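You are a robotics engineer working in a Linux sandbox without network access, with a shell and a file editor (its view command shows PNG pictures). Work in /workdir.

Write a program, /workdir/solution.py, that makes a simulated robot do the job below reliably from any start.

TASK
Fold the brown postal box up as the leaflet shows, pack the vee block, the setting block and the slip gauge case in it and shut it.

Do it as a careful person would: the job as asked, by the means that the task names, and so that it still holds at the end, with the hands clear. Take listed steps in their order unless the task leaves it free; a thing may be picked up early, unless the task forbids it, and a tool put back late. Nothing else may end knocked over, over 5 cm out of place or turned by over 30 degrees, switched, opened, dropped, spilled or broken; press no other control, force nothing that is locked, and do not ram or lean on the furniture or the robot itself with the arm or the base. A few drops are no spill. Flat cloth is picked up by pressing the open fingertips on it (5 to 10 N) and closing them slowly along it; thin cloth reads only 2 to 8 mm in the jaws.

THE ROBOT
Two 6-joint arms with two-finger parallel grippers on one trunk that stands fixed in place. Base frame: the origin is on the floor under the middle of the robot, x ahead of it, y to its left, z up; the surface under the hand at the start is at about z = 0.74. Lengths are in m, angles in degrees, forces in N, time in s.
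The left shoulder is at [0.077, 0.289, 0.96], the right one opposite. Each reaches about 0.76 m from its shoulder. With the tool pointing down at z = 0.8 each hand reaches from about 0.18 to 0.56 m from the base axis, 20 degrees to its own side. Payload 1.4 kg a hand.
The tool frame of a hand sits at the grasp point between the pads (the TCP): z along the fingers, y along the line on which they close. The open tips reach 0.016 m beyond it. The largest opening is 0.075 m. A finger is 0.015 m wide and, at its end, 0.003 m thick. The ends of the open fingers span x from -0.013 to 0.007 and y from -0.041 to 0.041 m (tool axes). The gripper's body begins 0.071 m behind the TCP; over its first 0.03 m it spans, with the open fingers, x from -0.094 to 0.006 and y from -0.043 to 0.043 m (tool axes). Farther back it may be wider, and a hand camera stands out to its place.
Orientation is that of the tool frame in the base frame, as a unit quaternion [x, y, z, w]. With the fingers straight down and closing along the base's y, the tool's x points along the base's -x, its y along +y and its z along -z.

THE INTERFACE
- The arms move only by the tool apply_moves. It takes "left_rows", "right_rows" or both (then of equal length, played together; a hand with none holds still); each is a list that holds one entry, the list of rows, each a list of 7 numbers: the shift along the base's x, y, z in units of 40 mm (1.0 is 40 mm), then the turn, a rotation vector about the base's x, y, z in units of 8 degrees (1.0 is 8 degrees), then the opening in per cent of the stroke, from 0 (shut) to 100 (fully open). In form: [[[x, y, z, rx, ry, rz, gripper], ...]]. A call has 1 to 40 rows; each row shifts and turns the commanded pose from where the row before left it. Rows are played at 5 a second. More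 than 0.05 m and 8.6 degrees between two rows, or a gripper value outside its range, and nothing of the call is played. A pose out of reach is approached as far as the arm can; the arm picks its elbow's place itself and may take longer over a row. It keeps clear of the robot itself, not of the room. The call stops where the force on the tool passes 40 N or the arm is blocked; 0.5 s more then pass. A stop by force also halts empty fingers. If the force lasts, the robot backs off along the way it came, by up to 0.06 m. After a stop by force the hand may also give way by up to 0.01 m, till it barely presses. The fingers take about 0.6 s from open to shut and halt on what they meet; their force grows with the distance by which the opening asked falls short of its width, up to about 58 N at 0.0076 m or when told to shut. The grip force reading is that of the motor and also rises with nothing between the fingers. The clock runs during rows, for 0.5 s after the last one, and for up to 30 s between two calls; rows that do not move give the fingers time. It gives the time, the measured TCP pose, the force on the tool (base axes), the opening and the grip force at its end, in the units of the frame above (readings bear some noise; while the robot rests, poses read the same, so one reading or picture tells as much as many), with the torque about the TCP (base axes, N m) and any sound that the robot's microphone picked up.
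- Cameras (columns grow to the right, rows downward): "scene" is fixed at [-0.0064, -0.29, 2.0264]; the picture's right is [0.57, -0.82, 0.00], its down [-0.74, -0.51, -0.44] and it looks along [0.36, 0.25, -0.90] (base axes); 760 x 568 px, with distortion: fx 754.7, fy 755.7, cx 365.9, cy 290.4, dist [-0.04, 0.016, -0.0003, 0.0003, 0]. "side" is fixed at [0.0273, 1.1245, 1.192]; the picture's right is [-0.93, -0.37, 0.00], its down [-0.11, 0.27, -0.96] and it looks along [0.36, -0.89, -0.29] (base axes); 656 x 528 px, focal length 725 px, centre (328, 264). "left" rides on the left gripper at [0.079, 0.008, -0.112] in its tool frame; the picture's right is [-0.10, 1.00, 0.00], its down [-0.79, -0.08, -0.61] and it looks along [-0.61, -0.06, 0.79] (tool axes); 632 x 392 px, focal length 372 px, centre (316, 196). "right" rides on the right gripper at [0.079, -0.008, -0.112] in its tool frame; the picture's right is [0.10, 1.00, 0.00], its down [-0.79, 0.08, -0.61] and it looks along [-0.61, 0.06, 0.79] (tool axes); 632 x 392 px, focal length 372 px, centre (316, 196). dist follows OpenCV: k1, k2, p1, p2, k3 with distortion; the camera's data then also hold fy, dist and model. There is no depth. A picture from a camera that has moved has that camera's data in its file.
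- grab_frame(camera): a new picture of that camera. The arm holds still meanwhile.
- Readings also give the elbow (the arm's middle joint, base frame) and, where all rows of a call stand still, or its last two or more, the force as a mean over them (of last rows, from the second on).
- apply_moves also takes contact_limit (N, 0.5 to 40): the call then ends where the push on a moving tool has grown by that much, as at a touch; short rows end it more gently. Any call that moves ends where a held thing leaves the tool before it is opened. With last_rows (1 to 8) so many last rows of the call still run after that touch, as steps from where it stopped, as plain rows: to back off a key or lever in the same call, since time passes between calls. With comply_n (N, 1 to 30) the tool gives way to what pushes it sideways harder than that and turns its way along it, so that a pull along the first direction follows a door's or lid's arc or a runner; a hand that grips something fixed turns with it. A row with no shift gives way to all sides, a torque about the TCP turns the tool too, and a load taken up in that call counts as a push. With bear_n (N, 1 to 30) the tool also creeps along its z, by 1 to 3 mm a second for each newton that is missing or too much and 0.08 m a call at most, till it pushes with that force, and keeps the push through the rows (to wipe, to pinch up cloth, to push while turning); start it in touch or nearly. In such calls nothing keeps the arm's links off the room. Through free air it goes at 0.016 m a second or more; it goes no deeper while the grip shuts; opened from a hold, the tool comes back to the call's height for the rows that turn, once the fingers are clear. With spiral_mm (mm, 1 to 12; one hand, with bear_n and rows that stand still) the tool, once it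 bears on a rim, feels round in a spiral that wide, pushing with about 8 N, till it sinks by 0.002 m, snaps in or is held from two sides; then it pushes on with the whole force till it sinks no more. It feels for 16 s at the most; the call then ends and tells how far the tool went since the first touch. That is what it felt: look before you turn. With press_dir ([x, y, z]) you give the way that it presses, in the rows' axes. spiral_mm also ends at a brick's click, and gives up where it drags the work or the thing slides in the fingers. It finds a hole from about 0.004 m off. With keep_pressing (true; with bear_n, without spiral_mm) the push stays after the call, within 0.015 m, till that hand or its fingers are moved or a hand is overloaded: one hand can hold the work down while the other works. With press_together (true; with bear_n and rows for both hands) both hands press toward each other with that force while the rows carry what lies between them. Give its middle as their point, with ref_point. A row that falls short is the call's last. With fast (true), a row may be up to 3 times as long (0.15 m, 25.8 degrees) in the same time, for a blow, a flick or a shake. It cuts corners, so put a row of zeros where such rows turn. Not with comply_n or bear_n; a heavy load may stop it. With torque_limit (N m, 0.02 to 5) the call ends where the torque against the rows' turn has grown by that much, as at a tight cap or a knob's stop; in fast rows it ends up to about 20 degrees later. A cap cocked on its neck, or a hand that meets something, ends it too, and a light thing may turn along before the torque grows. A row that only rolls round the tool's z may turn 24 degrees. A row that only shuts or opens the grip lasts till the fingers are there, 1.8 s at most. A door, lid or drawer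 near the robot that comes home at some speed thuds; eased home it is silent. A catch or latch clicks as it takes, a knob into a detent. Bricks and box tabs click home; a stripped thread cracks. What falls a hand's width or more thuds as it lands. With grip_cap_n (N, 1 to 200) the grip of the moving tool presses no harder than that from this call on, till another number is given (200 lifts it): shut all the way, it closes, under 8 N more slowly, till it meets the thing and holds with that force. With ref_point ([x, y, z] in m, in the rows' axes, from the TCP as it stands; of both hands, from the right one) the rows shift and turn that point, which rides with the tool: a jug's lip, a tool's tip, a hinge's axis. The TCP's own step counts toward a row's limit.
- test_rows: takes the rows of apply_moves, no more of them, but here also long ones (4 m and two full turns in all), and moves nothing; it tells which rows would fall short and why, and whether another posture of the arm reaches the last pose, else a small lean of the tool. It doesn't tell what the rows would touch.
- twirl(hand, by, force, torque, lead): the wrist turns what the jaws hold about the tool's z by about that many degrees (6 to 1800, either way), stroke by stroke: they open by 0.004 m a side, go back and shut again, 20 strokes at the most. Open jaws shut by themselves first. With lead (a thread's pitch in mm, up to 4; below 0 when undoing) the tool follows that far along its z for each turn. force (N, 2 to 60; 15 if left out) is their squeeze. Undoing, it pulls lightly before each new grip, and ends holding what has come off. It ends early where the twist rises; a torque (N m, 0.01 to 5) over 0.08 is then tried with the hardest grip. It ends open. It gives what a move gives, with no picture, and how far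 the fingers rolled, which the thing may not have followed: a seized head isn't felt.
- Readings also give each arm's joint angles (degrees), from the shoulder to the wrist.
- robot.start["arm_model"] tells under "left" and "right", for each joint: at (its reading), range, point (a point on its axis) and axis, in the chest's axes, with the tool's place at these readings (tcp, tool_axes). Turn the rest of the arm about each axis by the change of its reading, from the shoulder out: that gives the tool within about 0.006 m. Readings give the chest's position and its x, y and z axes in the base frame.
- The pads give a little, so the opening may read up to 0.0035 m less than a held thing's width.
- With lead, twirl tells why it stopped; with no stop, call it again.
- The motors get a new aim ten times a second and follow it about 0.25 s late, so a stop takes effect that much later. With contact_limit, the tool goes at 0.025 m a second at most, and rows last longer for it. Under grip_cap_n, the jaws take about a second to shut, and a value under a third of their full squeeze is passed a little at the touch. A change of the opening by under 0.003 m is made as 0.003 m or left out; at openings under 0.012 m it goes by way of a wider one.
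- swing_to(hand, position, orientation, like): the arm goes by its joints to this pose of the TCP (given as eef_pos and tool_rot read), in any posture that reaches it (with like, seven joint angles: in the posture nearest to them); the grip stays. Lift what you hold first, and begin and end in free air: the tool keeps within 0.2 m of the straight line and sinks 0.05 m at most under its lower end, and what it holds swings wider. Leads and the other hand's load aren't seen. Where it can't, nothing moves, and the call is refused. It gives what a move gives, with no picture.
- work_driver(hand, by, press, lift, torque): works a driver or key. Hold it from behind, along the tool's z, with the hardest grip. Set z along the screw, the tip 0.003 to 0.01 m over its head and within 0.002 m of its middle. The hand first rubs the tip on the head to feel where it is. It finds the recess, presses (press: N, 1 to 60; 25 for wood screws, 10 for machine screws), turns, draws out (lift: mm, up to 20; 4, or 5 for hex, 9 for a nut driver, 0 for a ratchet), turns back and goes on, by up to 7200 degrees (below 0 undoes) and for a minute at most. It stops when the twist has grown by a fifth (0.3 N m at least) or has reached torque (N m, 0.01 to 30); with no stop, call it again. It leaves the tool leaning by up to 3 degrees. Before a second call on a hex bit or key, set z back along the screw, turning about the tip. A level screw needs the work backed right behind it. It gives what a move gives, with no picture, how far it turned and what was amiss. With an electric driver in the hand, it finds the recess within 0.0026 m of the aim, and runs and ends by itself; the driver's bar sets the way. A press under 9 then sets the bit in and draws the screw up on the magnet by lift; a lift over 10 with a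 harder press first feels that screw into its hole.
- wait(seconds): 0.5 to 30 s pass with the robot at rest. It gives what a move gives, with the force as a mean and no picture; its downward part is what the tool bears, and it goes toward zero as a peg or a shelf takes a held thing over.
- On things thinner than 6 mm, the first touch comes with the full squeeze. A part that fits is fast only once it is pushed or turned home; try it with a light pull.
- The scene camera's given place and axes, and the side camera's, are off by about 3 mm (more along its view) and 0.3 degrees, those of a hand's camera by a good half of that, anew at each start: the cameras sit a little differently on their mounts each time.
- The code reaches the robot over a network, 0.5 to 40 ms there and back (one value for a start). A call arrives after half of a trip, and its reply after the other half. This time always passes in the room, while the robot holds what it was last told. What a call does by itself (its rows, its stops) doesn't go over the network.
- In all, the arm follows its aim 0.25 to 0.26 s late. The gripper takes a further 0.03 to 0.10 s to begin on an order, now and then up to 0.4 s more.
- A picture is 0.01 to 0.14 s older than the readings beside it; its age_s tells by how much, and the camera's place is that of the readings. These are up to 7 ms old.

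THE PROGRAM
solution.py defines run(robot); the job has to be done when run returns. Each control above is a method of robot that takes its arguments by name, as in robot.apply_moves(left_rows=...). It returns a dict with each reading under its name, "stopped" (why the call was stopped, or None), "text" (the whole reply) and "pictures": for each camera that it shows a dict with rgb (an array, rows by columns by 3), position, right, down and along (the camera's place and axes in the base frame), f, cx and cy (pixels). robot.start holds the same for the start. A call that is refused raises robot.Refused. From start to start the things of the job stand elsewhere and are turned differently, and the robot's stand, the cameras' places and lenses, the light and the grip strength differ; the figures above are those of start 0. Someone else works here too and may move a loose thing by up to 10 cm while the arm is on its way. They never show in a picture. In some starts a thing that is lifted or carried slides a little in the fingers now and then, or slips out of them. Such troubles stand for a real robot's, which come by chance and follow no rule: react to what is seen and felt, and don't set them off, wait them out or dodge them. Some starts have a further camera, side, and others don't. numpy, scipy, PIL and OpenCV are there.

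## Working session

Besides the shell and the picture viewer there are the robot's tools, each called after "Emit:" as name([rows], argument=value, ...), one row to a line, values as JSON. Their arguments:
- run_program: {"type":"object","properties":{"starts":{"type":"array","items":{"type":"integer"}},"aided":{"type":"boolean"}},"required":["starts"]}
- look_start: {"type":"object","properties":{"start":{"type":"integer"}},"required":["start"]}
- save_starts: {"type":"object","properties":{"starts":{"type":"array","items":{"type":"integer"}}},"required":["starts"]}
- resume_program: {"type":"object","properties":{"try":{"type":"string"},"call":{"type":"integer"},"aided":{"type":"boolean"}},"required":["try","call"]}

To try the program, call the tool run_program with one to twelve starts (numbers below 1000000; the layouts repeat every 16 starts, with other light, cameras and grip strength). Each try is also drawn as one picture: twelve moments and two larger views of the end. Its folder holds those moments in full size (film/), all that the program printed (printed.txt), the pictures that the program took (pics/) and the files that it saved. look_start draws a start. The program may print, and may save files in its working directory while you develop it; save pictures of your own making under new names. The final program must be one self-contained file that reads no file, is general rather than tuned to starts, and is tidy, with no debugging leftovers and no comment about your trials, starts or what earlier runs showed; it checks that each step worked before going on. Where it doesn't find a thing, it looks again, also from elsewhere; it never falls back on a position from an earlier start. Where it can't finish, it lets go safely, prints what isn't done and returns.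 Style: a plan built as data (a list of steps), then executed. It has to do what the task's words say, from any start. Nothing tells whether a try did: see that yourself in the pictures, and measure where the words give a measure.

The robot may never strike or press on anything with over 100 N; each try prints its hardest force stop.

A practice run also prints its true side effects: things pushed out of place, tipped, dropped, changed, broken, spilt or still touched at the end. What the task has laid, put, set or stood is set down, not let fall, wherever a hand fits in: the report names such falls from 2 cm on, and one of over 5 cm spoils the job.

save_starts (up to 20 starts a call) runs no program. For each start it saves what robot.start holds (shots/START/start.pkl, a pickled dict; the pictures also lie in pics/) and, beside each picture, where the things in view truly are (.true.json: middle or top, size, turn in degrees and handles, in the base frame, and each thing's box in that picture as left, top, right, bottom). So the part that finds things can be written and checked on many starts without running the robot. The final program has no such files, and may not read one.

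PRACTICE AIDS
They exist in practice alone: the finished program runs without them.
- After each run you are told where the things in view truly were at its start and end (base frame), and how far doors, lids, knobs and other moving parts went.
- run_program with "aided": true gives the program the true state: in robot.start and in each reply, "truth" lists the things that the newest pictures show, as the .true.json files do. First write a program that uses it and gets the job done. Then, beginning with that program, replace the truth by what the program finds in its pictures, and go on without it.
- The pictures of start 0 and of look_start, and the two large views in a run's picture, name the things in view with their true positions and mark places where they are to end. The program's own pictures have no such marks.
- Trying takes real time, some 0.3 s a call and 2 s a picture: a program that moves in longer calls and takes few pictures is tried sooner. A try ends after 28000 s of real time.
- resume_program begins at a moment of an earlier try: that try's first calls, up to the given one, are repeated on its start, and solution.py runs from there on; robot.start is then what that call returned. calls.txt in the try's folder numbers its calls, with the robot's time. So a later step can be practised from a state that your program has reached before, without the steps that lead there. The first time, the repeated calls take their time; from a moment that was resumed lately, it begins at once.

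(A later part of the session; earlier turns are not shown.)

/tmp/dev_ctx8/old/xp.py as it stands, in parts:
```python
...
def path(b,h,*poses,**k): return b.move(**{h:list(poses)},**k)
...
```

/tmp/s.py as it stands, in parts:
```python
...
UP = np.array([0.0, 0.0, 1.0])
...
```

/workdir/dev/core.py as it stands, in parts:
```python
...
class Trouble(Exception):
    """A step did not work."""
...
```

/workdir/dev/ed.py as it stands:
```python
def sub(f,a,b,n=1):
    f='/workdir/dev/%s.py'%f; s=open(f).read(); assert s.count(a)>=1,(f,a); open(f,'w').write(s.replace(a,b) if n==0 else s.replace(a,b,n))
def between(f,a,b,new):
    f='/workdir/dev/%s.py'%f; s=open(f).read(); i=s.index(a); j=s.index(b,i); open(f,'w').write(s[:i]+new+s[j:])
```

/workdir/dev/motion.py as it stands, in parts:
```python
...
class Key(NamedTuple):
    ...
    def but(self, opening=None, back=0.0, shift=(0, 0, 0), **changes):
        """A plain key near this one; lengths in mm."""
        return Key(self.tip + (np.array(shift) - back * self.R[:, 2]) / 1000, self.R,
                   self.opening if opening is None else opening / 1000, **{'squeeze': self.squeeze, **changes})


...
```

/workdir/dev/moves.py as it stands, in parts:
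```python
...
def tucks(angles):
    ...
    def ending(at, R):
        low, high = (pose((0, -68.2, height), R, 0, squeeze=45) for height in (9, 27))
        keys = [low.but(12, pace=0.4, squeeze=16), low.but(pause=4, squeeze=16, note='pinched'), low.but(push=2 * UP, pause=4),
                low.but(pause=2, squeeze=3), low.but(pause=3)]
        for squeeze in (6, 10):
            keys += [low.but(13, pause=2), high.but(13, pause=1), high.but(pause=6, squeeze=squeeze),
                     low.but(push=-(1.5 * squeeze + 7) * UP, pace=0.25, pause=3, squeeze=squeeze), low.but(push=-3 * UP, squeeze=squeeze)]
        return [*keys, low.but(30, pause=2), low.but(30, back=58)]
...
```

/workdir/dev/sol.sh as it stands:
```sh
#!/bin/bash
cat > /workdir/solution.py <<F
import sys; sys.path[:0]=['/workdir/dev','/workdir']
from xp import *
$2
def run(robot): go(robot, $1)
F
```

```bash
cd /workdir && cat dev/motion.py
```

```text
from finding import *

LAG = rad([0.35, 1.1, 0.8, 0.7, 0.75, 0.65])
STIFFNESS = np.array([80.0, 80, 80, 10, 10, 10])
ROOMY = 16


class Key(NamedTuple):
    """A pose on a hand's way: the point between the fingertips, the tool's axes, and how to get there."""
    tip: np.ndarray
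    R: np.ndarray
    opening: float
    push: np.ndarray = np.zeros(3)
    twist: np.ndarray = np.zeros(3)
    pace: float = 1.0
    pause: int = 0
    note: str = ''
    squeeze: float = 30.0

    def within(self, frame):
        R, t = frame
        return self._replace(tip=R @ self.tip + t, R=R @ self.R, push=R @ self.push, twist=R @ self.twist)

    def but(self, opening=None, back=0.0, shift=(0, 0, 0), **changes):
        """A plain key near this one; lengths in mm."""
        return Key(self.tip + (np.array(shift) - back * self.R[:, 2]) / 1000, self.R,
                   self.opening if opening is None else opening / 1000, **{'squeeze': self.squeeze, **changes})


# Where each hand waits, with its camera on the middle of the table.
LOOKOUTS = {'left': Key(np.array([0.31, 0.39, 0.96]), Rz(-72) @ Ry(-15) @ DOWN, STROKE),
            'right': Key(np.array([0.29, -0.30, 0.96]), Rz(66) @ Ry(-24) @ DOWN, STROKE)}


def columns(keys, *fields):
    return [np.array([getattr(key, field) for key in keys]) for field in fields]


class Arm:
    def __init__(self, name, start):
        self.name = name
        self.chain = Chain(start['arm_model'][name], np.array(start['chest position']))
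        self.read(start)
        self.forget()

    def read(self, reply):
        coarse = rad(np.array(reply[self.name + '_joint angles'])[self.chain.used])
        p, R, points, axes = self.chain.forward(coarse)
        J = np.cross(axes, p - points).T
        miss = np.array(reply[self.name + '_eef_pos']) - p
        self.q = coarse + J.T @ np.linalg.solve(J @ J.T + 0.01 * np.eye(3), miss)
        self.opening = reply[self.name + '_gripper_width']

    def forget(self):
        """Take the measured pose for the commanded one."""
        self.goal, self.command, self.grip = self.q, self.chain.forward(self.q)[:2], self.opening
        self.lag, self.key, self.unsure = np.zeros(6), None, True

    def astray(self):
        """Whether, in free air, the robot's command may differ from the one reckoned here."""
        (p, R), (wanted_p, wanted_R) = self.chain.forward(self.q)[:2], self.chain.forward(self.goal)[:2]
        return self.unsure or math.dist(p, wanted_p) > 0.01 or np.linalg.norm(unspin(R @ wanted_R.T)) > rad(3)

    def friction(self, q):
        p, R, points, axes = self.chain.forward(q)
        masses = np.vstack([points[2:], p + R @ [-0.04, 0, -0.09]]) - points[1]
        load = [12.5, 7.25, 2.25, 4, 6] @ np.cross(masses, UP) @ axes[1]
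        return LAG * [1, 0.55 + abs(load) / 14, 1, 1, 1, 1]

    def row(self, q, opening, longest):
        """The row that brings the joints to q in spite of their friction."""
        self.lag = np.clip(self.lag + (q - self.goal) / rad(0.2), -1, 1) if (q != self.goal).any() else self.lag
        p, R = self.chain.forward(np.clip(q + self.lag * self.friction(q), *(self.chain.limits + [0.02, -0.02]).T))[:2]
        shift, turn = p - self.command[0], deg(unspin(R @ self.command[1].T))
        shift *= min(1, longest * 0.049 / (np.linalg.norm(shift) + 1e-12))
        turn *= min(1, longest * 8.5 / (np.linalg.norm(turn) + 1e-12))
        self.goal, self.grip = q, opening
        self.command = (self.command[0] + shift, spin(rad(turn)) @ self.command[1])
        return [*(shift / 0.04).tolist(), *(turn / 8).tolist(), float(np.clip(opening / STROKE * 100, 0, 100))]


class Body:
    """Moves the arms to true poses, allowing for the errors of their readings and the softness of their joints."""

    def __init__(self, robot):
        self.robot = robot
        self.arms = {hand: Arm(hand, robot.start) for hand in HANDS}
        self.world = World({hand: arm.chain for hand, arm in self.arms.items()})
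        self.casts, self.blocks = {}, {}
        self.reply, self.laden, self.heard, self.offset = robot.start, None, '', np.zeros(3)
        self.mover, self.failures = HANDS[0], 0

    def take(self, reply):
        self.reply = reply
        self.heard += ' '.join(re.findall(r'heard:.*', reply['text']))
        for arm in self.arms.values():
            arm.read(reply)

    def view(self, camera, reply=None):
        reply, arm = reply or self.robot.grab_frame(camera=camera), self.arms.get(camera)
        view = View(camera, reply['pictures'][camera], arm and arm.q, self.casts.get(camera))
        self.casts[camera] = view.cast
        self.world.aim(view)
        view.hide(block_corners(np.eye(3), 0, CHEST))
        for hand in HANDS:
            for solid in arm_solids(self.balls(hand), 0.002 if hand == camera else 0.012):
                view.hide(solid)
        return view

    def key_at(self, hand, q):
        p, R = self.world.arm(hand, q)[:2]
        return Key(p + TIP * R[:, 2], R, self.arms[hand].grip)

    def measured(self, hand):
        return self.key_at(hand, self.arms[hand].q)

    def wanted(self, hand):
        return self.arms[hand].key or self.key_at(hand, self.arms[hand].goal)

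    def readings(self, hand, tip, R):
        """The joint readings at true poses, and how far each lies beyond the arm's length."""
        turn, shift = self.world.foot(hand)
        q, over = self.arms[hand].chain.inverse((tip - TIP * R[..., 2] - shift) @ turn, turn.T @ R)
        return q - self.world.joint_error(hand), over

    def solve(self, hand, tip, R, push=None, twist=None):
        """Joint angles to ask for, and by how many degrees or mm they keep within the arm's range."""
        chain = self.arms[hand].chain
        asked, over = self.readings(hand, tip, R)
        if push is not None:
            points, axes = self.world.arm(hand, asked)[2:]
            moments = np.cross(tip[..., None, :] - points, push[..., None, :]) + twist[..., None, :]
            asked = asked + (moments * axes).sum(-1) / STIFFNESS
        margin = deg(np.minimum(asked - chain.limits[:, 0], chain.limits[:, 1] - asked)) - [0, 0, 18, 0, 0, 0]
        return asked, np.minimum(margin.min(-1) - 2, -over * np.where(over > 0, 200, 1000))

    def joints(self, hand, keys):
        return self.solve(hand, *columns(keys, 'tip', 'R', 'push', 'twist'))

    def balls(self, hand, q=None, opening=None):
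        arm = self.arms[hand]
        q, opening = (arm.q, arm.opening) if q is None else (q, opening)
        return arm_balls(arm.chain, self.world.arm(hand, q), opening)

    def told_balls(self, hand, q, opening):
        """The arm as the robot's own guard against collisions sees it."""
        chain = self.arms[hand].chain
        return arm_balls(chain, chain.forward(q), opening)

    def claim(self, hand):
        """The room that an arm takes now."""
        return np.stack([self.balls(hand), self.told_balls(hand, self.arms[hand].goal, self.arms[hand].grip)])

    def gaps(self, hand, asked, opening, partner=None, centres=None, box=None, touch=None):
        """Room to spare, in mm, for each row of joint angles. The fingers may meet the panels in `touch`."""
        told = self.told_balls(hand, asked, opening)
        centres = self.balls(hand, asked, opening) if centres is None else centres
        column = self.arms[hand].chain.foot + [[0, 0, 0.8], [0, 0, 1.0]]
        (Rb, tb), placed = box or (self.world.box(), fold(self.world.angles()))
        far = BALL_DEPTH > (0 if touch is None else 0.05)
        apart, radii = centres[:, far], RADII[far]
        gaps = {'table': apart[..., 2] - radii - TABLE_Z + 0.002,
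                'box': panel_gaps(placed, (apart - tb) @ Rb) - radii + 0.004,
                'chest': np.minimum(block_gaps(CHEST, told) - 0.021, block_gaps(CHEST, centres) - 0.005) - RADII,
                'shoulder': (block_gaps(column, told) - RADII)[:, :HAND_COUNT] - 0.075,
                'upper arm': np.linalg.norm(told[:, HAND_COUNT - 1, None] - told[:, -2:], axis=-1) - 0.085}
        if touch is not None:
            near = ~far & (BALL_DEPTH > 0.005)
            others = [name for name in NAMES if name not in touch]
            gaps['fingers'] = 3 * (panel_gaps(placed, (centres[:, near] - tb) @ Rb, others) - RADII[near])
            low = centres[..., 2] < TABLE_Z + 0.008
            gaps['edge'] = np.where(low, inside(self.world.table, centres[..., :2]) - 0.004, 1)
        for name, (R, t, bounds) in self.blocks.items():
            gap = block_gaps(bounds, (centres - t) @ R) - RADII
            gaps[name] = gap - 0.012 if name == 'leaflet' else 2 * gap
        if partner is not None:
            gaps['other arm'] = arm_gaps(centres, told, partner)[:, None]
        return {name: 1000 * gap.min(-1) for name, gap in gaps.items()}

    def play(self, hand, way, **options):
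        """Play rows of (joint angles, opening)."""
        arm, idle, self.mover = self.arms[hand], self.arms[other(hand)], hand
        while way:
            rows = [arm.row(*step, 3 if 'fast' in options else 1) for step in way[:40]]
            self.take(self.robot.apply_moves(**{hand + '_rows': [rows]}, **options))
            stopped, held = self.reply['stopped'] or '', idle.key
            if stopped:
                arm.forget()
                idle.forget()
                if self.laden or 'left the tool' not in stopped:
                    raise Trouble(stopped)
                if held:
                    self.follow(idle.name, [held])
            elif 'out of reach' in self.reply['text']:
                arm.forget()
                raise Trouble(f'the {hand} hand fell short')
            row = re.search(r'row (\d+)', stopped)
            way = way[max(1, int(row[1])) if row else 40:]

    def follow(self, hand, keys):
        """Go through keys on straight lines."""
        rows = [self.wanted(hand)]
        for b in keys:
            a = rows[-1]
            turn = unspin(b.R @ a.R.T)
            count = math.ceil(max(math.dist(a.tip, b.tip) / 0.012, deg(np.linalg.norm(turn)) / 5.5,
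                                  math.dist(a.push, b.push) / 3, 0.01) / b.pace)
            rows += [Key(a.tip + s * (b.tip - a.tip), spin(s * turn) @ a.R, *(x + s * (y - x) for x, y in zip(a[2:5], b[2:5])))
                     for s in np.arange(1, count) / count] + [b] * (1 + b.pause)
        q, margin = self.joints(hand, rows[1:])
        if margin.min() < -2:
            raise Trouble(f'out of reach of the {hand} hand')
        self.play(hand, [(angles, key.opening) for angles, key in zip(q, rows[1:])], grip_cap_n=keys[-1].squeeze)
        self.arms[hand].key = keys[-1]

    def settle(self, hand):
        """Nudge the joints that friction holds off their goals."""
        arm = self.arms[hand]
        for _ in range(2):
            if np.linalg.norm(self.measured(hand).tip - self.key_at(hand, arm.goal).tip) < 0.0015:
                break
            miss = arm.goal - arm.q
            grow = np.where(miss * arm.lag > 0, np.minimum(np.abs(miss) / arm.friction(arm.q), 1), 0)
            arm.lag = np.where(np.abs(miss) > rad(0.12), np.sign(miss) * (1 + grow), 0)
            self.play(hand, [(arm.goal, arm.grip)] * 2)

    def trim(self, hand):
        """Make up for the sag under a load."""
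        goal, shift = self.wanted(hand), np.zeros(3)
        for _ in range(3):
            miss = goal.tip - self.offset - self.measured(hand).tip
            if np.linalg.norm(miss) < 0.003:
                break
            shift += 0.8 * miss
            self.follow(hand, [goal._replace(tip=goal.tip + shift, pause=1)])
        self.offset = self.offset + shift

    def feel(self, hand):
        """Take over where the edge that a finger pushes on has turned out to be."""
        way = unit(self.wanted(hand).push * [1, 1, 0])
        self.offset = way * np.clip((self.measured(hand).tip - self.wanted(hand).tip) @ way, -0.008, 0.008)

    def borne(self, hand):
        if self.measured(hand).tip[2] < self.wanted(hand).tip[2] - 0.011:
            raise Trouble('the fingers missed the wall')

    def pinched(self, hand):
        if not 0.0007 < self.arms[hand].opening < 0.012:
            raise Trouble('the fingers did not close on the card')

    def gripped(self, hand):
        if not 0.034 < self.arms[hand].opening < 0.049:
            raise Trouble('the fingers did not close on the item')
        self.laden = hand

    def set_down(self, hand):
        self.gripped(hand)
        self.laden = None

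    def perform(self, hand, keys):
        """Go through keys given in the box's frame, and at each note do what it names."""
        part, self.offset = [], np.zeros(3)
        for key, after in zip(keys, [*keys[1:], None]):
            R, t = self.world.box()
            part.append(key.within((R, t + self.offset)))
            if key.note or after is None or after.squeeze != key.squeeze:
                self.follow(hand, part)
                part = []
            if key.note:
                getattr(self, key.note)(hand)

    def route(self, hand, key):
        """Joint angles at the corners of a free way to the key."""
        arm, partner = self.arms[hand], self.claim(other(hand))
        here, box = self.key_at(hand, arm.goal), (self.world.box(), fold(self.world.angles()))
        opening = max(arm.grip, key.opening)

        def room(q, opening=opening):
            return np.min(list(self.gaps(hand, q, opening, partner, box=box).values()), axis=0)

        side = 1 if hand == 'left' else -1
        vias = [k.but(back=back, shift=shift) for k in (here, key)
                for back, shift in ((40, (0, 0, 20)), (0, (0, 0, 70)), (0, (-30, 0, 150)), (0, (0, 90 * side, 60)))]
        q, margin = self.joints(hand, [key, *vias, LOOKOUTS[hand]])
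        if margin[0] < -1:
            raise Trouble(f'out of reach of the {hand} hand')
        nodes = np.vstack([arm.goal, q[margin >= -1]])
        chance = np.random.default_rng(0)
        pairs = chance.integers(len(nodes), size=(40, 2))
        nodes = np.vstack([nodes, np.clip(nodes[pairs].mean(1) + chance.normal(0, 0.3, (40, 6)),
                                          *(arm.chain.limits + [0.1, -0.1]).T)])
        ends = room(nodes)
        keep = (ends > ROOMY) | (np.arange(len(nodes)) < 2)
        nodes, ends = nodes[keep], np.minimum(ends[keep] - 2, ROOMY)
        lengths = cdist(nodes, nodes, 'seuclidean', V=[0.3, 0.3, 0.3, 1, 1, 2]) + 0.3
        while True:
            total, before = dijkstra(lengths, indices=1, return_predecessors=True)
            if np.isinf(total[0]):
                raise Trouble(f'no free way for the {hand} hand')
            chain = [0]
            while chain[-1] != 1:
                chain.append(before[chain[-1]])
            for a, b in zip(chain, chain[1:]):
                s = np.linspace(0, 1, 5 + int(lengths[a, b] * 9))
                need = np.minimum(np.minimum(ends[a] + 25 * s, ends[b] + 25 * (1 - s)), ROOMY)
                if (room(nodes[a] + s[:, None] * (nodes[b] - nodes[a])) < need).any():
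                    lengths[a, b] = lengths[b, a] = 0
                    break
            else:
                return nodes[chain]

    def travel(self, hand, key):
        """Go to a key through free air."""
        arm, corners, rows = self.arms[hand], self.route(hand, key), []
        self.world.slacken(hand, key is LOOKOUTS[hand])
        for a, b in zip(corners, corners[1:]):
            p, R = arm.chain.forward(np.linspace(a, b, 11))[:2]
            turns = deg(np.linalg.norm(unspin(R[1:] @ R[:-1].transpose(0, 2, 1)), axis=1))
            count = math.ceil(10 * max(np.linalg.norm(np.diff(p, axis=0), axis=1).max() / 0.05, turns.max() / 13)) + 1
            rows += [a + s * (b - a) for s in np.minimum((np.arange(count) + 0.5) / (count - 1 + 1e-9), 1)]
        self.play(hand, [(q, key.opening) for q in rows + rows[-1:]], fast=True)
        if arm.astray():
            with suppress(self.robot.Refused):
                self.take(self.robot.swing_to(hand=hand, position=arm.command[0].tolist(), like=self.reply[hand + '_joint angles'],
                                              orientation=Rotation.from_matrix(arm.command[1]).as_quat().tolist()))
                arm.unsure = False
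        arm.key = key

    def park(self, hand):
        if self.arms[hand].key is not LOOKOUTS[hand]:
            self.travel(hand, LOOKOUTS[hand])

    def rate(self, hand, options, box, touch, partner=None):
        """The room, in mm or degrees, that a hand has in each way of doing a thing, and the room that it takes."""
        (Rb, tb), count = box[0], len(options)
        tip, R, opening, push, twist = (np.array([[key[i] for key in keys] for _, keys in options]) for i in range(5))
        tip, R = tip @ Rb.T + tb, Rb @ R
        asked, margin = self.solve(hand, tip, R, push @ Rb.T, twist @ Rb.T)
        room = np.where(np.abs(np.diff(asked[..., 5], axis=1)).max(1, initial=0) < 2.6, margin.min(1), -90)
        claims, self.why = [None] * count, ['joints'] * count
        for i in np.flatnonzero(room > 0):
            centres = self.balls(hand, self.readings(hand, tip[i], R[i])[0], opening[i])
            gaps = {'joints': room[i], **self.gaps(hand, asked[i], opening[i], partner, centres, box, touch)}
            self.why[i] = min(gaps, key=lambda name: gaps[name].min())
            room[i] = gaps[self.why[i]].min()
            claims[i] = np.concatenate([centres, self.told_balls(hand, asked[i], opening[i])])
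        return room, claims

    def choose(self, options, holds=None, hands=HANDS, frame=None, angles=None, touch=NAMES):
        """The best of several (cost, keys in the box's frame) ways to do one thing, and to hold the box meanwhile."""
        box = (frame or self.world.box(), fold({**self.world.angles(), **(angles or {})}))
        best, chance = Choice(-np.inf, -np.inf, None, None, []), np.random.default_rng(self.failures)
        for hand in hands:
            idle = other(hand)
            costs = [cost for cost, _ in options] + min(self.failures, 2) * chance.uniform(0, 4, len(options))
            q = self.joints(idle, [LOOKOUTS[idle]])[0][0]
            waiting = None if holds else np.stack([self.balls(idle, q, STROKE), self.told_balls(idle, q, STROKE)])
            room, claims = self.rate(hand, options, box, touch, waiting)
            worth, why = merit(room, costs), self.why
            order = np.argsort(-worth)
            if not holds or worth.max() <= 0:
                best = max(best, Choice(worth.max(), room[order[0]], hand, order[0], [], why[order[0]]))
                continue
            own, taken = self.rate(idle, holds, box, ())
            free = np.flatnonzero(own > 0)
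            held = np.array([[half[-1] for half in np.split(taken[k], 2)] for k in free])
            for i in order[:40 * bool(len(free))]:
                if worth[i] <= max(best.merit, 0):
                    break
                left = np.minimum(np.minimum(own[free], room[i]), 1000 * arm_gaps(held[:, 0], held[:, 1], claims[i]))
                both = merit(left, [costs[i] + holds[k][0] for k in free])
                k = both.argmax()
                if both[k] > best.merit:
                    best = Choice(both[k], left[k], hand, i, holds[free[k]][1], f'{why[i]} {room[i]:.0f}')
        return best


class Choice(NamedTuple):
    merit: float
    room: float
    hand: str
    index: int
    hold: list
    why: str = ''


def arm_gaps(centres, told, partner):
    """The room between rows of one arm's postures and all that the other claims, truly and to the robot's guard."""
    gaps = []
    for mine, theirs, spare in zip((centres, told), np.split(partner, 2), (0.008, 0.018)):
        between = cdist(mine[:, COARSE].reshape(-1, 3), theirs[:, COARSE].reshape(-1, 3))
        between = (between - np.tile(RADII[COARSE], len(theirs))).min(1).reshape(len(mine), -1)
        gaps.append((between - RADII[COARSE]).min(1) - spare)
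    return np.minimum(*gaps)


def merit(room, cost):
    """Above zero where there is room at all."""
    return np.where(room > 0, 100 + np.minimum(room, ROOMY) - cost, room)
```

```bash
cd /workdir && cat dev/job.py
```

```text
from moves import *

SPOT = np.array([0.40, 0.07])
HANDY = (0.52, -0.12, 0.4)
ROOM = np.array([[-0.074, -0.05], [0.074, 0.068]])
SEARCH = [(0.55, -0.2), (0.6, 0.05), (0.4, -0.3), (0.7, -0.3), (0.4, 0.1), (0.45, 0.35)]


def cheapest(cost, places, count):
    """The indices of so many cheap places, not too near each other."""
    for _ in range(count):
        i = cost.argmin()
        yield i
        cost = cost + 4 * np.exp(-np.square(places - places[i]).sum(1) / 3)
        cost[i] = np.inf


class Packer(Body):
    """Keeps track of the box and the items, and brings them where the hands can work on them."""

    def __init__(self, robot):
        super().__init__(robot)
        self.leaflet, self.places, self.ready, self.attempts = None, {}, False, Counter()

    def pose(self):
        return self.world.x[self.world.at['box']].copy()

    def loose(self):
        return [name for name in ITEMS if self.places[name][3] == 0]

    def packed(self, name):
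        """Whether an item lies in its own place in the box, clear of where the wings and the flap go."""
        corners = put(relative(frame_at(*self.places[name]), self.world.box()), ITEMS[name].corners())[:, :2]
        return block_gaps(ROOM, corners).max() == 0 and math.dist(1000 * corners.mean(0), ITEMS[name].slot) < 15

    def gaze(self, hand, place, roll=0, distance=0.3):
        here = relative((np.eye(3), np.zeros(3)), self.world.box())
        options = gazes(np.r_[place, TABLE_Z], distance, roll)
        choice = self.choose([(cost, [key.within(here)]) for cost, (key,) in options], hands=[hand])
        if choice.room > 0:
            self.travel(hand, options[choice.index][1][0])
        return self.view(hand)

    def survey(self):
        """Find the table, the leaflet, the blank and the items, and learn the arms' errors from views of the blank."""
        views = [self.view('scene', self.robot.start)] if self.reply is self.robot.start else []
        for hand in sorted(HANDS, key=lambda hand: -abs(self.measured(hand).tip[1])):
            self.park(hand)
        views += [self.view(camera) for camera in ('scene', *HANDS)]
        for view in views[-2:]:
            self.world.fit_mount(view)
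        self.map_room(views)
        pose = find_blank(views, self.world.table)
        if pose is None:
            raise Trouble('the blank is not in sight')
        self.world.reset(self.world.at['box'], pose, [0.008, 0.008, rad(3)])
        self.world.fit(views[-3:-2])
        for hand in HANDS:
            for roll in (-50, 50, 0):
                views.append(self.gaze(hand, self.pose()[:2], roll))
                self.world.fit(views[-1:])
            self.park(hand)
        self.map_room(views)
        self.inspect(self.state(), self.state())
        self.locate(*ITEMS)
        self.ready = True

    def map_room(self, views):
        for view in views:
            self.world.aim(view)
        self.world.table = find_table(views)
        self.leaflet = find_leaflet(views, self.world.table)
        self.avoid(self.places)

    def avoid(self, names):
        """Keep the arms off the leaflet and these items."""
        self.blocks = {name: (*frame_at(*self.places[name]), ITEMS[name].bounds()) for name in names}
        if self.leaflet:
            self.blocks['leaflet'] = self.leaflet

    def spot_items(self, view):
        """Note where the view shows items, on the table or in the box, and tell which it shows."""
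        def allowed(place):
            if self.leaflet:
                R, t, bounds = self.leaflet
                if block_gaps(bounds, (np.linspace([*place, TABLE_Z], [*place, 1], 12) - t) @ R).min() < 0.025:
                    return False
            return inside(self.world.table, place) > 0 or level(place)

        def level(place):
            return CARD * (inside(HULLS[0], relative(frame_at(*place, 0), self.world.box())[1][:2]) > 0)
        if self.leaflet:
            view.hide(block_corners(*self.leaflet))
        found = find_items(view, allowed, level, self.places)
        self.places.update(found)
        return set(found)

    def locate(self, *names):
        self.park_both()
        seen = self.spot_items(self.view('scene'))
        for place in [self.places[name][:2] for name in names if name in self.places and name not in seen] + SEARCH:
            if seen >= set(names):
                break
            hand = 'left' if place[1] > 0.06 else 'right'
            self.park(other(hand))
            seen |= self.spot_items(self.gaze(hand, place, 30 * ((self.failures + 1) % 3 - 1)))
        self.avoid(self.places)
        self.park_both()
        if not seen >= set(names):
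            raise Trouble(f'the {(set(names) - seen).pop()} is not in sight')

    def park_both(self):
        for hand in HANDS:
            self.park(hand)

    def box_view(self, camera):
        view = self.view(camera)
        for name, place in self.places.items():
            view.hide(put(frame_at(*place), 1.2 * ITEMS[name].corners()))
        if self.leaflet:
            view.hide(block_corners(*self.leaflet))
        return view

    def measure(self, before, after, lost=False):
        self.park_both()
        views = [self.box_view(camera) for camera in CAMERAS]
        state = measure_box(views, self.world.table, before, after, lost)
        self.world.doubt(state, 0.003, np.where(state != before, 5, 1)[3:])
        if self.world.fit(views, 0.25 if lost else 0.08):
            return True
        self.world.doubt(after, 0.003, 5)
        return False

    def inspect(self, before, after):
        """Measure the box after work that was to take it from one state to another."""
        if self.measure(before, after):
            return
        angles = self.world.angles()
        if 20 < angles['back'] < 70 and len(self.loose()) == len(ITEMS):
            with suppress(Trouble):
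                choice = self.choose(levels(angles))
                keys = levels(angles)[choice.index][1]
                self.travel(choice.hand, keys[0].within(self.world.box()))
                self.perform(choice.hand, keys)
            if self.measure(before, after):
                return
        if not self.measure(before, after, lost=True):
            raise Trouble('the box does not look as it should')

    def sight(self, hand, item=None):
        """Look from close by, and check that the box or the item is still where it was."""
        if item is None:
            self.world.doubt(self.state(), 0.002, 2)
            if not self.world.fit([self.box_view(hand)], 0.12 + 0.05 * self.failures):
                raise Trouble('the box has been moved')
            return
        was, period = self.places[item], ITEMS[item].period()
        if item not in self.spot_items(self.view(hand)):
            raise Trouble(f'the {item} is gone from its place')
        now = self.places[item]
        now[2] -= period * round((now[2] - was[2]) / period)
        if math.dist(now[:2], was[:2]) > 0.02 or abs(now[2] - was[2]) > rad(12):
            raise Trouble(f'the {item} has been moved')

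    def work(self, ways, choice, item=None, outcome=None):
        """Hold the box if the choice asks for it, look, and do the thing; `ways` gives the options for the state as known."""
        if choice.room <= 0:
            raise Trouble('the hands have no room')
        hand, idle = choice.hand, other(choice.hand)
        if choice.hold:
            self.travel(idle, choice.hold[0].within(self.world.box()))
            self.perform(idle, choice.hold[1:])
        self.travel(hand, ways()[choice.index][1][0].within(self.world.box()))
        self.sight(hand, item)
        self.perform(hand, ways()[choice.index][1])
        if outcome is not None:
            self.world.x[:len(outcome)] = outcome
        self.park(hand)
        self.perform(idle, choice.hold[-2::-1])
        self.park(idle)

    def let_go(self):
        """Put down what is held, and take both hands clear."""
        for hand in [hand for hand in (self.mover, other(self.mover)) if self.arms[hand].key is not LOOKOUTS[hand]]:
            with suppress(Trouble):
                if self.laden == hand and self.arms[hand].opening > 0.03:
                    here = self.measured(hand)
                    q = self.joints(hand, [here.but(shift=-depth * UP) for depth in range(0, 70, 4)])[0]
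                    self.play(hand, [(angles, 0) for angles in q], contact_limit=8)
            self.laden = None
            with suppress(Trouble):
                here = self.measured(hand).but(min(1000 * self.arms[hand].opening + 14, 75), pause=3)
                self.follow(hand, [here, here.but(back=30, shift=25 * UP)])
            with suppress(Trouble):
                self.park(hand)
        self.park_both()

    def state(self, pose=None, **creases):
        angles = {**self.world.angles(), **creases}
        return np.r_[self.pose() if pose is None else pose, rad([angles[name] for name in CREASES])]

    def strain(self, poses):
        """How badly places suit the box: by overhang, and by nearness to the chest, the items and the leaflet."""
        def at(points):
            turned = (points[:, 0] + 1j * points[:, 1]) * np.exp(1j * poses[:, 2:])
            return np.stack([turned.real + poses[:, :1], turned.imag + poses[:, 1:2], points[:, 2] + 0 * turned.real], -1)
        corners = at(np.vstack(slabs((0, 0, 0), self.world.angles())))
        base, ears = (inside(self.world.table, at(SLABS[0] * scale)[..., :2]).min(1) for scale in (1, [1.3, 1.7, 1]))
        cost = 30 * ramp(base, 0.015, -0.07) + 6 * ramp(ears, 0.025, -0.06) + 20 * ramp(block_gaps(CHEST, corners).min(1), 0.005, 0)
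        placed = fold(self.world.angles())
        edges = at(np.array([put(placed[NAMES[i]], point) for i, point in zip(EDGE_PANEL[::4], EDGE_POINT[::4])]) + TABLE_Z * UP)
        for name in self.loose():
            cost += 3 * ramp(np.linalg.norm(edges[..., :2] - self.places[name][:2], axis=-1).min(1), 0.085, 0.06)
        if self.leaflet:
            R, t, bounds = self.leaflet
            gap = block_gaps(bounds, (edges - t) @ R).min(1)
            cost += 3 * ramp(gap, 0.06, 0.025) + 30 * ramp(gap, 0.025, 0)
        return cost

    def station(self, yaws, judge, heeded=ITEMS):
        """Bring the box where `judge` finds the hands room, turned near one of these yaws. Returns the choice there."""
        for moves in range(5):
            now, angles = self.pose(), self.world.angles()
            handles = [name for name in ('side-', 'side+') if angles[name] > 40] or [
                name for name in CREASES if 'ear' in name and angles[name] > 45]
            turn = min((rad(yaw) - wrap(now[2] - rad(45)) - rad(45) for yaw in yaws), key=abs) if handles else 0
            far = abs(turn) > rad(95)
            goal = now[2] + (turn / 2 if far else turn)
            poses = np.vstack([now, list(product(SPOT[0] + np.arange(-4, 9, 2) / 100, SPOT[1] + np.arange(-14, 13, 2) / 100,
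                                                 goal + rad(np.arange(-32, 33, 8) if handles else [0])))])
            scale = np.array([0.02, 0.04, rad(7)])
            cost = np.abs((poses - [*SPOT, goal]) / scale).sum(1) + np.maximum(self.strain(poses), self.strain((poses + now) / 2))
            cost[0] += 99 if far else -3 - 3 * moves
            tried = []
            for i in cheapest(cost, poses / scale, 10):
                self.avoid(heeded if i == 0 else ())
                choice = judge(frame_at(*poses[i]))
                worth = choice.merit + (0 if i else 3 + 5 * moves)
                tried.append((worth - cost[i] / 2, i, choice))
                if far or worth >= 100:
                    break
            _, i, choice = max(tried)
            self.avoid(self.places)
            if i == 0:
                return choice
            self.move_box(poses[i], handles)
        raise Trouble('the box finds no place to be worked on')

    def move_box(self, goal, handles):
        """Slide the box to a goal, or as far towards it as a hand can."""
        def by_grip(goal):
            return slides(self.world.angles(), handles, self.pose(), goal)

        def by_touch(goal):
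            return draws(1000 * relative(frame_at(*goal), self.world.box())[1])
        now = self.pose()
        self.clear(np.linspace(now, goal, 12))
        self.avoid(self.loose())
        load = {name: relative(frame_at(*place), self.world.box()) for name, place in self.places.items() if place[3]}
        for how, goal in [(by_grip, goal), (by_grip, (now + goal) / 2)] * bool(handles) + [(by_touch, np.r_[goal[:2], now[2]])] * (not load):
            choice = self.choose(how(goal))
            if choice.room > 0:
                break
        before, after = self.state(), self.state(goal)
        self.work(partial(how, goal), choice, outcome=after)
        for name, (R, t) in load.items():
            self.places[name] = np.r_[put(self.world.box(), t)[:2], goal[2] + unspin(R)[2], CARD]
        self.avoid(self.places)
        self.inspect(before, after)

    def distances(self, sweep, points):
        """How far points on the table are from the box at any of these places."""
        placed = fold({**self.world.angles(), **ajar(0)})
        points = np.c_[points, np.full(len(points), TABLE_Z)]
        return np.min([panel_gaps(placed, (points - t) @ R) for R, t in (frame_at(*pose) for pose in sweep)], axis=0)

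    def clear(self, sweep):
        """Set aside the items that the box would come near."""
        later = [(*SPOT, yaw) for yaw in rad(np.arange(-60, 31, 15))]

        def gap(name, poses):
            return self.distances(poses, block_corners(*self.blocks[name])[:, :2]).min()
        for moved in range(8):
            self.locate(*self.loose())
            near = [name for name in self.loose() if gap(name, sweep[2:]) < min(0.03 - 0.003 * moved, gap(name, sweep[:1]))]
            if not near:
                return
            try:
                self.set_aside(min(near, key=lambda name: self.places[name][1]), sweep, later, 9)
            except Trouble:
                self.let_go()
        raise Trouble('the items stay in the way')

    def burdens(self, name, points, feet, sweep, later, need):
        """How badly places suit an item, and at what height it has to be carried to each."""
        start = self.places[name][:2]
        others = np.array([place[:2] for key, place in self.places.items() if key != name])
        between = np.linspace(start + 0 * points, points, 9)[1:]
        passing = np.linalg.norm(between[..., None, :] - others, axis=-1).min(-1)
        crossing = self.distances([self.pose()], between.reshape(-1, 2)).reshape(passing.shape).min(0)
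        way, reach, edge = np.linalg.norm(points - start, axis=1), cdist(points, feet).min(1), inside(self.world.table, points)
        cost = (need * ramp(reach, 0.49, 0.78) + 99 * ramp(reach, 0.66, 0.8) + 6 * ramp(edge, 0.075, 0.04) + 99 * (edge < 0.045)
                + 45 * ramp(self.distances(sweep, points), 0.09, 0) + 12 * ramp(self.distances(later, points), 0.1, 0)
                + 30 * ramp(passing[-1], 0.1, 0.04) + 4 * ramp(passing.min(0), 0.08, 0.05) + 10 * ramp(crossing, 0.03, 0)
                + way / 0.08 + 2 * self.failures * ramp(way, 0.06, 0))
        if self.leaflet:
            R, t, bounds = self.leaflet
            above = np.concatenate([np.insert(between, 2, TABLE_Z + height, -1) for height in (0, 0.12)])
            cost += 40 * ramp(block_gaps(bounds, (above - t) @ R).min(0), 0.1, 0.02)
        return cost, np.select([crossing < 0.03, passing.min(0) < 0.078], [48, 33], 8)

    def shifts(self, name, *wishes):
        """Better places for an item, the best first, each with the ways to carry it there, or else to push it."""
        def local(pose):
            return relative(frame_at(*pose), self.world.box())

        def by_grip(goal, rise):
            return hands_over(ITEMS[name], local(self.places[name]), local(goal), rise, (0, -18, 18))

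        def by_push(turn, stroke, foot):
            return nudges(ITEMS[name], local(self.places[name]), turn, stroke, deg(bearing(place[:2] - foot) - place[2]))
        place, grid = self.places[name], GROUND[::4, 60::4].reshape(-1, 3)[:, :2]
        feet = sorted((arm.chain.foot[:2] for arm in self.arms.values()), key=partial(math.dist, place[:2] - [0, 0.1]))
        for foot in feet:
            points = grid[np.abs(np.linalg.norm(grid - foot, axis=1) - 0.47) < 0.18]
            cost, rise = self.burdens(name, points, [foot], *wishes)
            for i in cheapest(cost, points / 0.03, 8):
                yield points[i], partial(by_grip, (*points[i], bearing(points[i] - foot)), rise[i])
        turns, strokes = np.array([(0, 0), *product(range(0, 360, 15), (35, 70, 110))]).T
        points = place[:2] + np.c_[np.cos(place[2] + rad(turns)), np.sin(place[2] + rad(turns))] * strokes[:, None] / 1000
        cost, rise = self.burdens(name, points, feet, *wishes)
        gain = (cost[0] - cost) * (1 - 0.5 * np.abs(np.sin(rad(2 * turns)))) * (rise < 40)
        for i, foot in product(np.argsort(-gain)[:np.sum(gain > 0)], feet):
            if cdist([points[i], place[:2] - 0.035 * unit(points[i] - place[:2])], [foot]).max() < 0.75:
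                yield points[i], partial(by_push, turns[i], strokes[i], foot)

    def set_aside(self, name, sweep, later, need):
        """Get an item clear of the box's sweeps and of the other items, and within easy reach as far as there is need."""
        self.avoid(set(self.places) - {name})
        for goal, ways in self.shifts(name, sweep, later, need):
            choice = self.choose(ways(), touch=())
            if choice.room >= 2:
                self.work(ways, choice, name)
                self.places[name][:2] = goal
                return
        raise Trouble(f'the {name} is out of reach')


class Survey(NamedTuple):
    what: str
    leaves: dict = {}
    relies: tuple = ()
    tries: int = 3

    def done(self, packer):
        return packer.ready

    def do(self, packer):
        packer.survey()


class Fold(NamedTuple):
    """Work on creases: how, with the box turned how, held where, the angles that it leaves, and those that it must."""
    what: str
    ways: Callable
    yaws: tuple
    pin: Callable
    leaves: dict
    needs: Callable
    lying: dict = {}
    relies: tuple = ()
    tries: int = 8

    def done(self, packer):
        return self.needs(packer.world.angles())

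    def do(self, packer):
        def ways():
            return self.ways(packer.world.angles())
        holds = self.pin and self.pin()
        choice = packer.station(self.yaws, lambda frame: packer.choose(ways(), holds, frame=frame, angles=self.lying))
        before, after = packer.state(), packer.state(**self.leaves)
        packer.work(ways, choice, outcome=after)
        packer.inspect(before, after)


class Lock(Fold):
    def done(self, packer):
        return packer.attempts[self.what] >= (1 if packer.heard.count('click') >= 2 else 4) and super().done(packer)


class Pack(NamedTuple):
    what: str
    name: str
    yaws: tuple
    leaves: dict = {}
    relies: tuple = ()
    tries: int = 14

    def done(self, packer):
        return packer.packed(self.name)

    def do(self, packer):
        def ways():
            return packs(ITEMS[self.name], relative(frame_at(*packer.places[self.name]), packer.world.box()))

        def judge(frame):
            return min(packer.choose(options, frame=frame, angles=ajar(0), touch=touch) for options, touch in (
                (shuts(packer.world.angles()), NAMES), (packs(ITEMS['slip gauge case'], relative(frame_at(*HANDY), frame)), ())))
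        if len(packer.loose()) == len(ITEMS) and not packer.failures:
            packer.station(self.yaws, judge, ())
        packer.locate(self.name)
        packer.avoid(set(packer.places) - {self.name})
        choice = packer.choose(ways(), touch=())
        if choice.room < 3:
            return packer.set_aside(self.name, [packer.pose()], [packer.pose()], 45)
        packer.work(ways, choice, self.name)
        packer.places[self.name] = np.r_[put(packer.world.box(), on_blank(ITEMS[self.name].slot))[:2], packer.pose()[2], CARD]
        packer.inspect(packer.state(), packer.state())
        packer.locate(self.name)


def side_steps(ear):
    side, (u, v) = PANELS[ear][0], np.sign(HINGES[ear][0][:2])
    ears = [name for name in CREASES if PANELS[name][0] == side]
    yaws = (-55, 125)
    return [
        Fold(f'lift the {ear}', partial(lifts, ear), yaws,
             partial(pins, u * np.r_[30, 60, 100], -v * np.r_[20, 55, 95], (97 * u, -50 * v), 20),
             {ear: 66}, lambda a: a[ear] > 45 or a[side] > 35),
        Fold(f'haul the {side} up', partial(hauls, ear), yaws, partial(pins, (0, -40 * u), (-50, 0, 50), (-40 * u, 60 * v), 22),
             {ear: -7, side: 53}, lambda a: a[side] > 35 and a[ear] < 15),
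        Fold(f'fold the {side} over', partial(rakes, side, 38, 44, 145), yaws, None, {side: 72}, lambda a: a[side] > 62),
        Fold(f'crease the {side}', partial(rakes, side, 38, 58, 175), yaws, None,
             {side: 89, **dict.fromkeys(ears, -25)}, lambda a: a[side] > 82)]


def ear_step(ear, yaw):
    u, v = np.sign(HINGES[ear][0][:2])
    return Fold(f'turn the {ear} in', partial(crimps, ear), (yaw,), partial(pins, -u * np.r_[0, 25, 50], -v * np.r_[35, 10, -15], (0, 0), 12),
                {ear: 87}, lambda a: a[ear] > 79)


PIN_BACK = partial(pins, (-20, 0, 20), (15, 30, 45), (0, 25), 16)
PIN_FRONT = partial(pins, (-30, 0, 30), (-35, -10), (0, -10), 14)
EARS = [ear_step('back ear-', -24), ear_step('back ear+', -24), ear_step('front ear-', 24), ear_step('front ear+', 24)]
FRONT = [
    Fold('bend the front up', partial(rocks, 'front', 50), (15,), None, {'front': 15}, lambda a: a['front'] > 7),
    Fold('raise the front', raises, (15,), PIN_BACK, wall(47, 3, 0), lambda a: a['front'] > 30),
    Fold('bend its top over', bends, (15,), PIN_BACK, wall(50, 54, 24), lambda a: a['top'] + a['inner'] > 52, wall(90, 90, 90)),
    Fold('roll the inner wall over', tucks, (15,), PIN_BACK, TRAY, lambda a: a['front'] > 80, TRAY, EARS)]
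LID = [
    *[Fold(f'turn the {wing} in', partial(rolls, wing), (20,), PIN_FRONT, {wing: 68}, lambda a, wing=wing: a[wing] > 45, ajar(0))
      for wing in ('wing-', 'wing+')],
    Fold('turn the flap in', partial(rolls, 'flap'), (15,), None, {'flap': 70, 'back': 10, 'lid': 19}, lambda a: a['flap'] > 48, ajar(0)),
    *[Fold(f'crease the {wing}', partial(rakes, wing, 30, 43, 175), (15,), None, {wing: 94}, lambda a, wing=wing: a[wing] > 86, ajar(0))
      for wing in ('wing-', 'wing+')]]
PLAN = [
    Survey('find the blank and the items'),
    *side_steps('back ear-'),
    *side_steps('front ear+'),
    *EARS,
    *FRONT,
    Lock('press its tabs home', presses, (15,), None, TRAY, lambda a: a['front'] > 80, relies=FRONT),
    Fold('bend the back up', partial(rocks, 'back', 60), (15,), None, {'back': 20}, lambda a: a['back'] > 7),
    Fold('raise the back and the lid', hoists, (18,), PIN_FRONT, ajar(47), lambda a: a['back'] + a['lid'] > 30),
    *LID,
    *[Pack(f'pack the {name}', name, (-14,)) for name in ITEMS],
    Fold('shut the lid', shuts, (-14,), None, {'back': 88, 'lid': 93, 'flap': 85},
         lambda a: a['back'] > 80 and a['back'] + a['lid'] > 175, ajar(0), LID),
]


def attempt(packer, step):
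    troubles = Trouble, packer.robot.Refused
    packer.failures = packer.attempts[step.what]
    packer.attempts[step.what] += 1
    try:
        step.do(packer)
    except troubles as trouble:
        print(f'{step.what}: {trouble}')
        with suppress(*troubles):
            packer.let_go()
            if packer.ready:
                packer.inspect(packer.state(), packer.state(**step.leaves))


def execute(packer, plan):
    """Do each step until it is seen to be done; before a new try, mend what it relies on. Returns the steps that are left."""
    for i, step in enumerate(plan):
        while not step.done(packer):
            if packer.attempts[step.what] >= step.tries:
                return plan[i:]
            if packer.attempts[step.what]:
                execute(packer, step.relies)
            attempt(packer, step)
    return []


def run(robot):
    for step in execute(Packer(robot), PLAN):
        print('not done:', step.what)
```

```bash
cd /workdir && python3 - <<'E'
import sys; sys.path.insert(0,'dev')
from ed import *
sub('moves',"""low.but(pause=4, squeeze=16, note='pinched'), low.but(push=2 * UP, pause=4),
                low.but(pause=2, squeeze=3), low.but(pause=3)]""","""low.but(pause=4, squeeze=16, note='doubled'), low.but(pause=3),
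                low.but(push=2 * UP, pause=4), low.but(pause=2, squeeze=3), low.but(pause=3, note='pinched')]""")
sub('motion',"""    def gripped(self, hand):""","""    def doubled(self, hand):
        if self.arms[hand].opening > 0.024:
            raise Trouble('the inner wall did not come down')

    def gripped(self, hand):""")
E
dev/sol.sh "resume=('110_start2',16), last=17, tries=2"; cat dev/xp.py | head -130
```

```text
"""development harness: logging subclass of Packer; AIDED uses the truth for the box"""
from job import *
import job, pickle, time
np.set_printoptions(precision=1,suppress=True,linewidth=200)
TN={'left side':'side-','right side':'side+','left back ear':'back ear-','right back ear':'back ear+','left front ear':'front ear-','right front ear':'front ear+','back wall':'back','front wall':'front','lid':'lid','lid flap':'flap','wall top':'top','inner wall':'inner','left lid wing':'wing-','right lid wing':'wing+'}
SH={'side-':'s-','side+':'s+','front ear-':'fe-','front ear+':'fe+','back ear-':'be-','back ear+':'be+','front':'fr','top':'tp','inner':'in','back':'bk','lid':'lid','flap':'fl','wing-':'w-','wing+':'w+'}
FINE=[]
def tangles(T): return {TN[t['name'][17:]]:t['now'] for t in T if t['name'][17:] in TN}
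def tthing(T,n='brown postal box'):
    b=[t for t in T if t['name']==n]
    return np.array([*b[0]['centre'][:2],rad(b[0]['yaw']+90*(n=='vee block'))]) if b else None
def ints(a): return '('+','.join('%.0f'%x for x in a).replace('-0,','0,')+')'
def overlay(W,v):
    W.aim(v); pts,px,n,sw,free=W.edges(v); im=(255*(v.rgb[...,::-1]/255.)**.7).astype(np.uint8)
    for (x,y),f in zip(px,free): cv2.circle(im,(int(round(x)),int(round(y))),1,(255,0,0) if f else (0,0,255),-1)
    return im
def push(arm):
    p,R,points,axes=arm.chain.forward(arm.q)
    return np.linalg.lstsq(np.cross(axes,p+TIP*R[:,2]-points)/STIFFNESS[:,None],arm.goal-arm.q,rcond=None)[0]
def world(chains,x,P,table):
    """a World from saved x, P, also of the old layout"""
    W=World(chains); W.table=table
    if len(x)==len(W.x): W.x,W.P=x.copy(),P.copy(); return W
    old=['play','scene','side']+[h+k for h in HANDS for k in ('',' joints',' slack',' foot')]; a=list(range(17)); b=list(range(17))
    for i,k in enumerate(old):
        if k in W.at: a+=range(17+6*i,23+6*i); b+=range(W.at[k].start,W.at[k].stop)
    W.x[b]=x[a]; W.P[np.ix_(b,b)]=P[np.ix_(a,a)]; return W
def log(*a):
    with open('log.txt','a') as f: print(*a,file=f)
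job.print=log
class X(Packer):
    n=0; mock=False; aided=False; detail=(); step=''; index=0
    def __init__(s,robot):
        super().__init__(robot); s.T={}; s.shown={}; s.t0=time.time(); s.batch=[]; s.peak=0
    def note(s,reply):
        for t in reply.get('truth') or []: s.T[t['name']]=t
    @property
    def truth(s): return list(s.T.values())
    def take(s,reply):
        super().take(reply); s.note(reply); s.peak=max([s.peak]+[np.linalg.norm(reply[h+'_ft_force']) for h in HANDS])
        for l in reply.get('text','').split('\n'):
            if l.strip() and not s.mock and not l.startswith(('left joints','right joints','stops so','left_','right_','t:','chest','truth')): log('  TEXT',l[:200])
    def view(s,c,reply=None):
        reply=reply or s.robot.grab_frame(camera=c); s.note(reply); v=super().view(c,reply); s.n+=1; v.n=s.n
        if not s.mock:
            p=dict(reply['pictures'][c]); p['rgb']=cv2.imencode('.png',p['rgb'])[1]
            pickle.dump(dict(name=c,pic=p,q=v.q,cast=v.cast,clear=np.packbits(v.clear>0),truth=s.truth,x=s.world.x.copy(),P=s.world.P.copy(),step=s.step,t=s.reply['t']),open(f'v{s.n:03d}.pk','wb'))
        return v
    def true_state(s):
        x=s.state(**tangles(s.truth)); b=tthing(s.truth)
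        if b is not None: b[2]=x[2]+wrap(b[2]-x[2]); x[:3]=b
        return x
    def diff(s,a,b,least=1.5):
        Rb=Rz(deg(b[2])); d=a-b
        return 'box%s'%ints([*(Rb.T@[*d[:2],0])[:2]*1000,deg(d[2])]),[k for k in SH if abs(deg(d[3+CREASES.index(k)]))>least]
    def st(s,tag,*hs):
        Rb,tb=s.world.box(); A=tangles(s.truth); ch=[k for k in SH if k in A and abs(A[k]-s.shown.get(k,0))>1.5]; s.shown.update({k:A[k] for k in ch})
        log(tag,*[f"{h[0]} d{ints(Rb.T@(s.measured(h).tip-s.wanted(h).tip)*1000)} F{ints(Rb.T@push(s.arms[h]))} g{s.arms[h].opening*1000:.0f}"+(" R"+ints(Rb.T@s.reply[h+"_ft_force"]) if np.linalg.norm(s.reply[h+"_ft_force"])>18 else "") for h in hs],s.diff(s.true_state(),s.state())[0],' '.join(f'{SH[k]}={A[k]:.0f}' for k in ch if k not in FINE),*[f'{A[k]:.1f}' for k in FINE],*([ints(10*on_panel('inner',A,38.6)[0][1:])] if 'inner' in FINE else []))
    def follow(s,hand,keys):
        if not any(d in s.step for d in s.detail): return super().follow(hand,keys)
        for k in keys: super().follow(hand,[k]); s.st('   '+ints(relative((k.R,k.tip),s.world.box())[1]*1000),hand)
    def work(s,ways,choice,item=None,outcome=None):
        k=ways()[choice.index][1][1] if choice.index is not None else None
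        log('  %s %s%s room %.0f merit %.0f (%s) #%s'%(getattr(ways,'func',ways).__qualname__.replace('.<locals>','').replace('Packer.',''),choice.hand,'' if not item else ' '+item,choice.room,choice.merit,choice.why,choice.index),ints([*s.pose()[:2]*1000,deg(s.pose()[2])]))
        super().work(ways,choice,item,outcome)
        if item and not s.mock and 'by_' in str(ways): s.view('scene'); log('    ',ints(ways.args[:2]) if 'push' in str(ways) else '',ints(s.places[item][:3]*[1000,1000,57.3]),'->',ints(tthing(s.truth,item)*[1000,1000,57.3]) if s.T else '')
        if s.mock and item and 'push' in str(ways):
            t=s.T[item]; t['centre']=list(np.array(t['centre'])+Rz(deg(s.places[item][2])+ways.args[0])[:,0]*ways.args[1]/1000); log('    ',ints(ways.args[:2]),ints(np.array(t['centre'])*1000))
        elif s.mock and item:
            K=ways()[choice.index][1]; F=s.world.box(); a,b=K[1].within(F),K[-1].within(F); t=s.T[item]; dy=deg(unspin(b.R@a.R.T)[2])
            t['centre']=list(b.tip+Rz(dy)@(np.array(t['centre'])-a.tip)); t['yaw']=deg(bearing(b.R[:,1]))+90*(item!='vee block'); log('    ',ints(a.tip[:2]*1000),'->',ints(b.tip[:2]*1000))
    def sight(s,hand,item=None):
        a=relative((np.eye(3),s.measured(hand).tip),s.world.box())[1]; was=s.places.get(item)
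        if not s.mock: super().sight(hand,item)
        d=(relative((np.eye(3),s.measured(hand).tip),s.world.box())[1]-a)*1000 if not item else (s.places[item]-was)[:3]*[1000,1000,57]
        if abs(d).max()>2.5: log('    sight v%d corr'%s.n,ints(d))
    def inspect(s,before,after):
        n=s.n; x,P=s.world.x.copy(),s.world.P.copy()
        if s.mock: s.world.reset(slice(0,17),after,[.001,.001]+[.01]*15); return
        try: super().inspect(before,after)
        finally: pickle.dump(dict(views=list(range(n+1,s.n+1)),before=before,after=after,x=x,P=P,table=s.world.table,leaflet=s.leaflet,chains=s.world.chains,true=s.true_state(),est=s.state(),step=s.step,places=s.places),open(f'i{n+1:03d}.pk','wb'))
        t=s.true_state(); e=s.state(); bx,ch=s.diff(np.r_[e[:3],t[3:]],np.r_[after[:3],getattr(s,'was',before)[3:]],3); s.was=t; eb,ec=s.diff(e,t,5); g=lambda x,k:deg(x[3+CREASES.index(k)])
        ec=[k for k in ec if before[3+CREASES.index(k)]!=after[3+CREASES.index(k)] or (abs(g(e,k)-g(t,k))>14 and k not in ('top','inner'))]
        log('    => i%d'%(n+1),bx,*[f'{SH[k]}={g(t,k):.0f}' for k in ch],'peak %.0f'%s.peak,*(['| err',*[f'{SH[k]}{g(e,k)-g(t,k):+.0f}' for k in ec]] if ec else [])); s.peak=0
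    def spot_items(s,view):
        if not s.mock:
            r=super().spot_items(view)
            for n in r:
                if s.places[n][3] and n in s.step: R,t=relative(frame_at(*s.places[n]),s.world.box()); log('    lies at',ints([*t[:2]*1000,deg(unspin(R)[2])]),'v%d'%s.n)
            return r
        s.places.update({n:np.r_[tthing(s.truth,n),CARD*(math.dist(tthing(s.truth,n)[:2],s.pose()[:2])<.07)] for n in ITEMS}); return set(ITEMS)
    def save(s):
        pickle.dump({k:v for k,v in s.__dict__.items() if k not in ('robot','reply','view')},open('state_%02d.pk'%s.index,'wb'))
_attempt=job.attempt
def attempt(b,step):
    i=[s.what for s in PLAN].index(step.what); b.step,b.index=step.what,i
    log('%d %s  t=%.1f call=%d real=%.0f'%(i,step.what,b.reply['t'],b.robot.count,time.time()-b.t0))
    if not b.attempts[step.what]: b.calls=b.robot.count; b.save()
    _attempt(b,step)
job.attempt=attempt
class Counted:
    def __init__(s,r): s.r=r; s.count=0; s.start=r.start; s.Refused=r.Refused
    def __getattr__(s,k):
        def f(**a): s.count+=1; return getattr(s.r,k)(**a)
        return f
def go(robot,aided=False,resume=None,last=99,detail=(),plan=None,tries=None):
    plan=[s._replace(tries=tries or s.tries) for s in plan or PLAN]
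    if resume:
        S=pickle.load(open('/workdir/shots/15/start.pkl','rb'))
        for k in ('arm_model','chest position'): robot.start.setdefault(k,S[k])
        waited='left_joint angles' not in robot.start
        if waited: robot.start.update(robot.wait(seconds=.5))
    b=X(Counted(robot))
    if resume:
        b.__dict__.update(pickle.load(open('/workdir/runs/%s/state_%02d.pk'%resume,'rb'))); b.__dict__.pop('packed',0); b.world=world(b.world.chains,b.world.x,b.world.P,getattr(b.world,'table',getattr(b,'table',0))); b.t0=time.time(); [setattr(a,'unsure',True) for a in b.arms.values()]; b.robot.count=b.calls+waited-(resume[0][:3]=='076'); b.step=''
    b.aided,b.detail,b.mock=aided,detail,type(robot).__name__=='Mock'
    left=execute(b,plan[b.index:last+1])
    log('LEFT',[s.what for s in left[:1]],'t=%.0f real=%.0f'%(b.reply['t'],time.time()-b.t0)); print('left:',[s.what for s in left[:1]])
    return b
```

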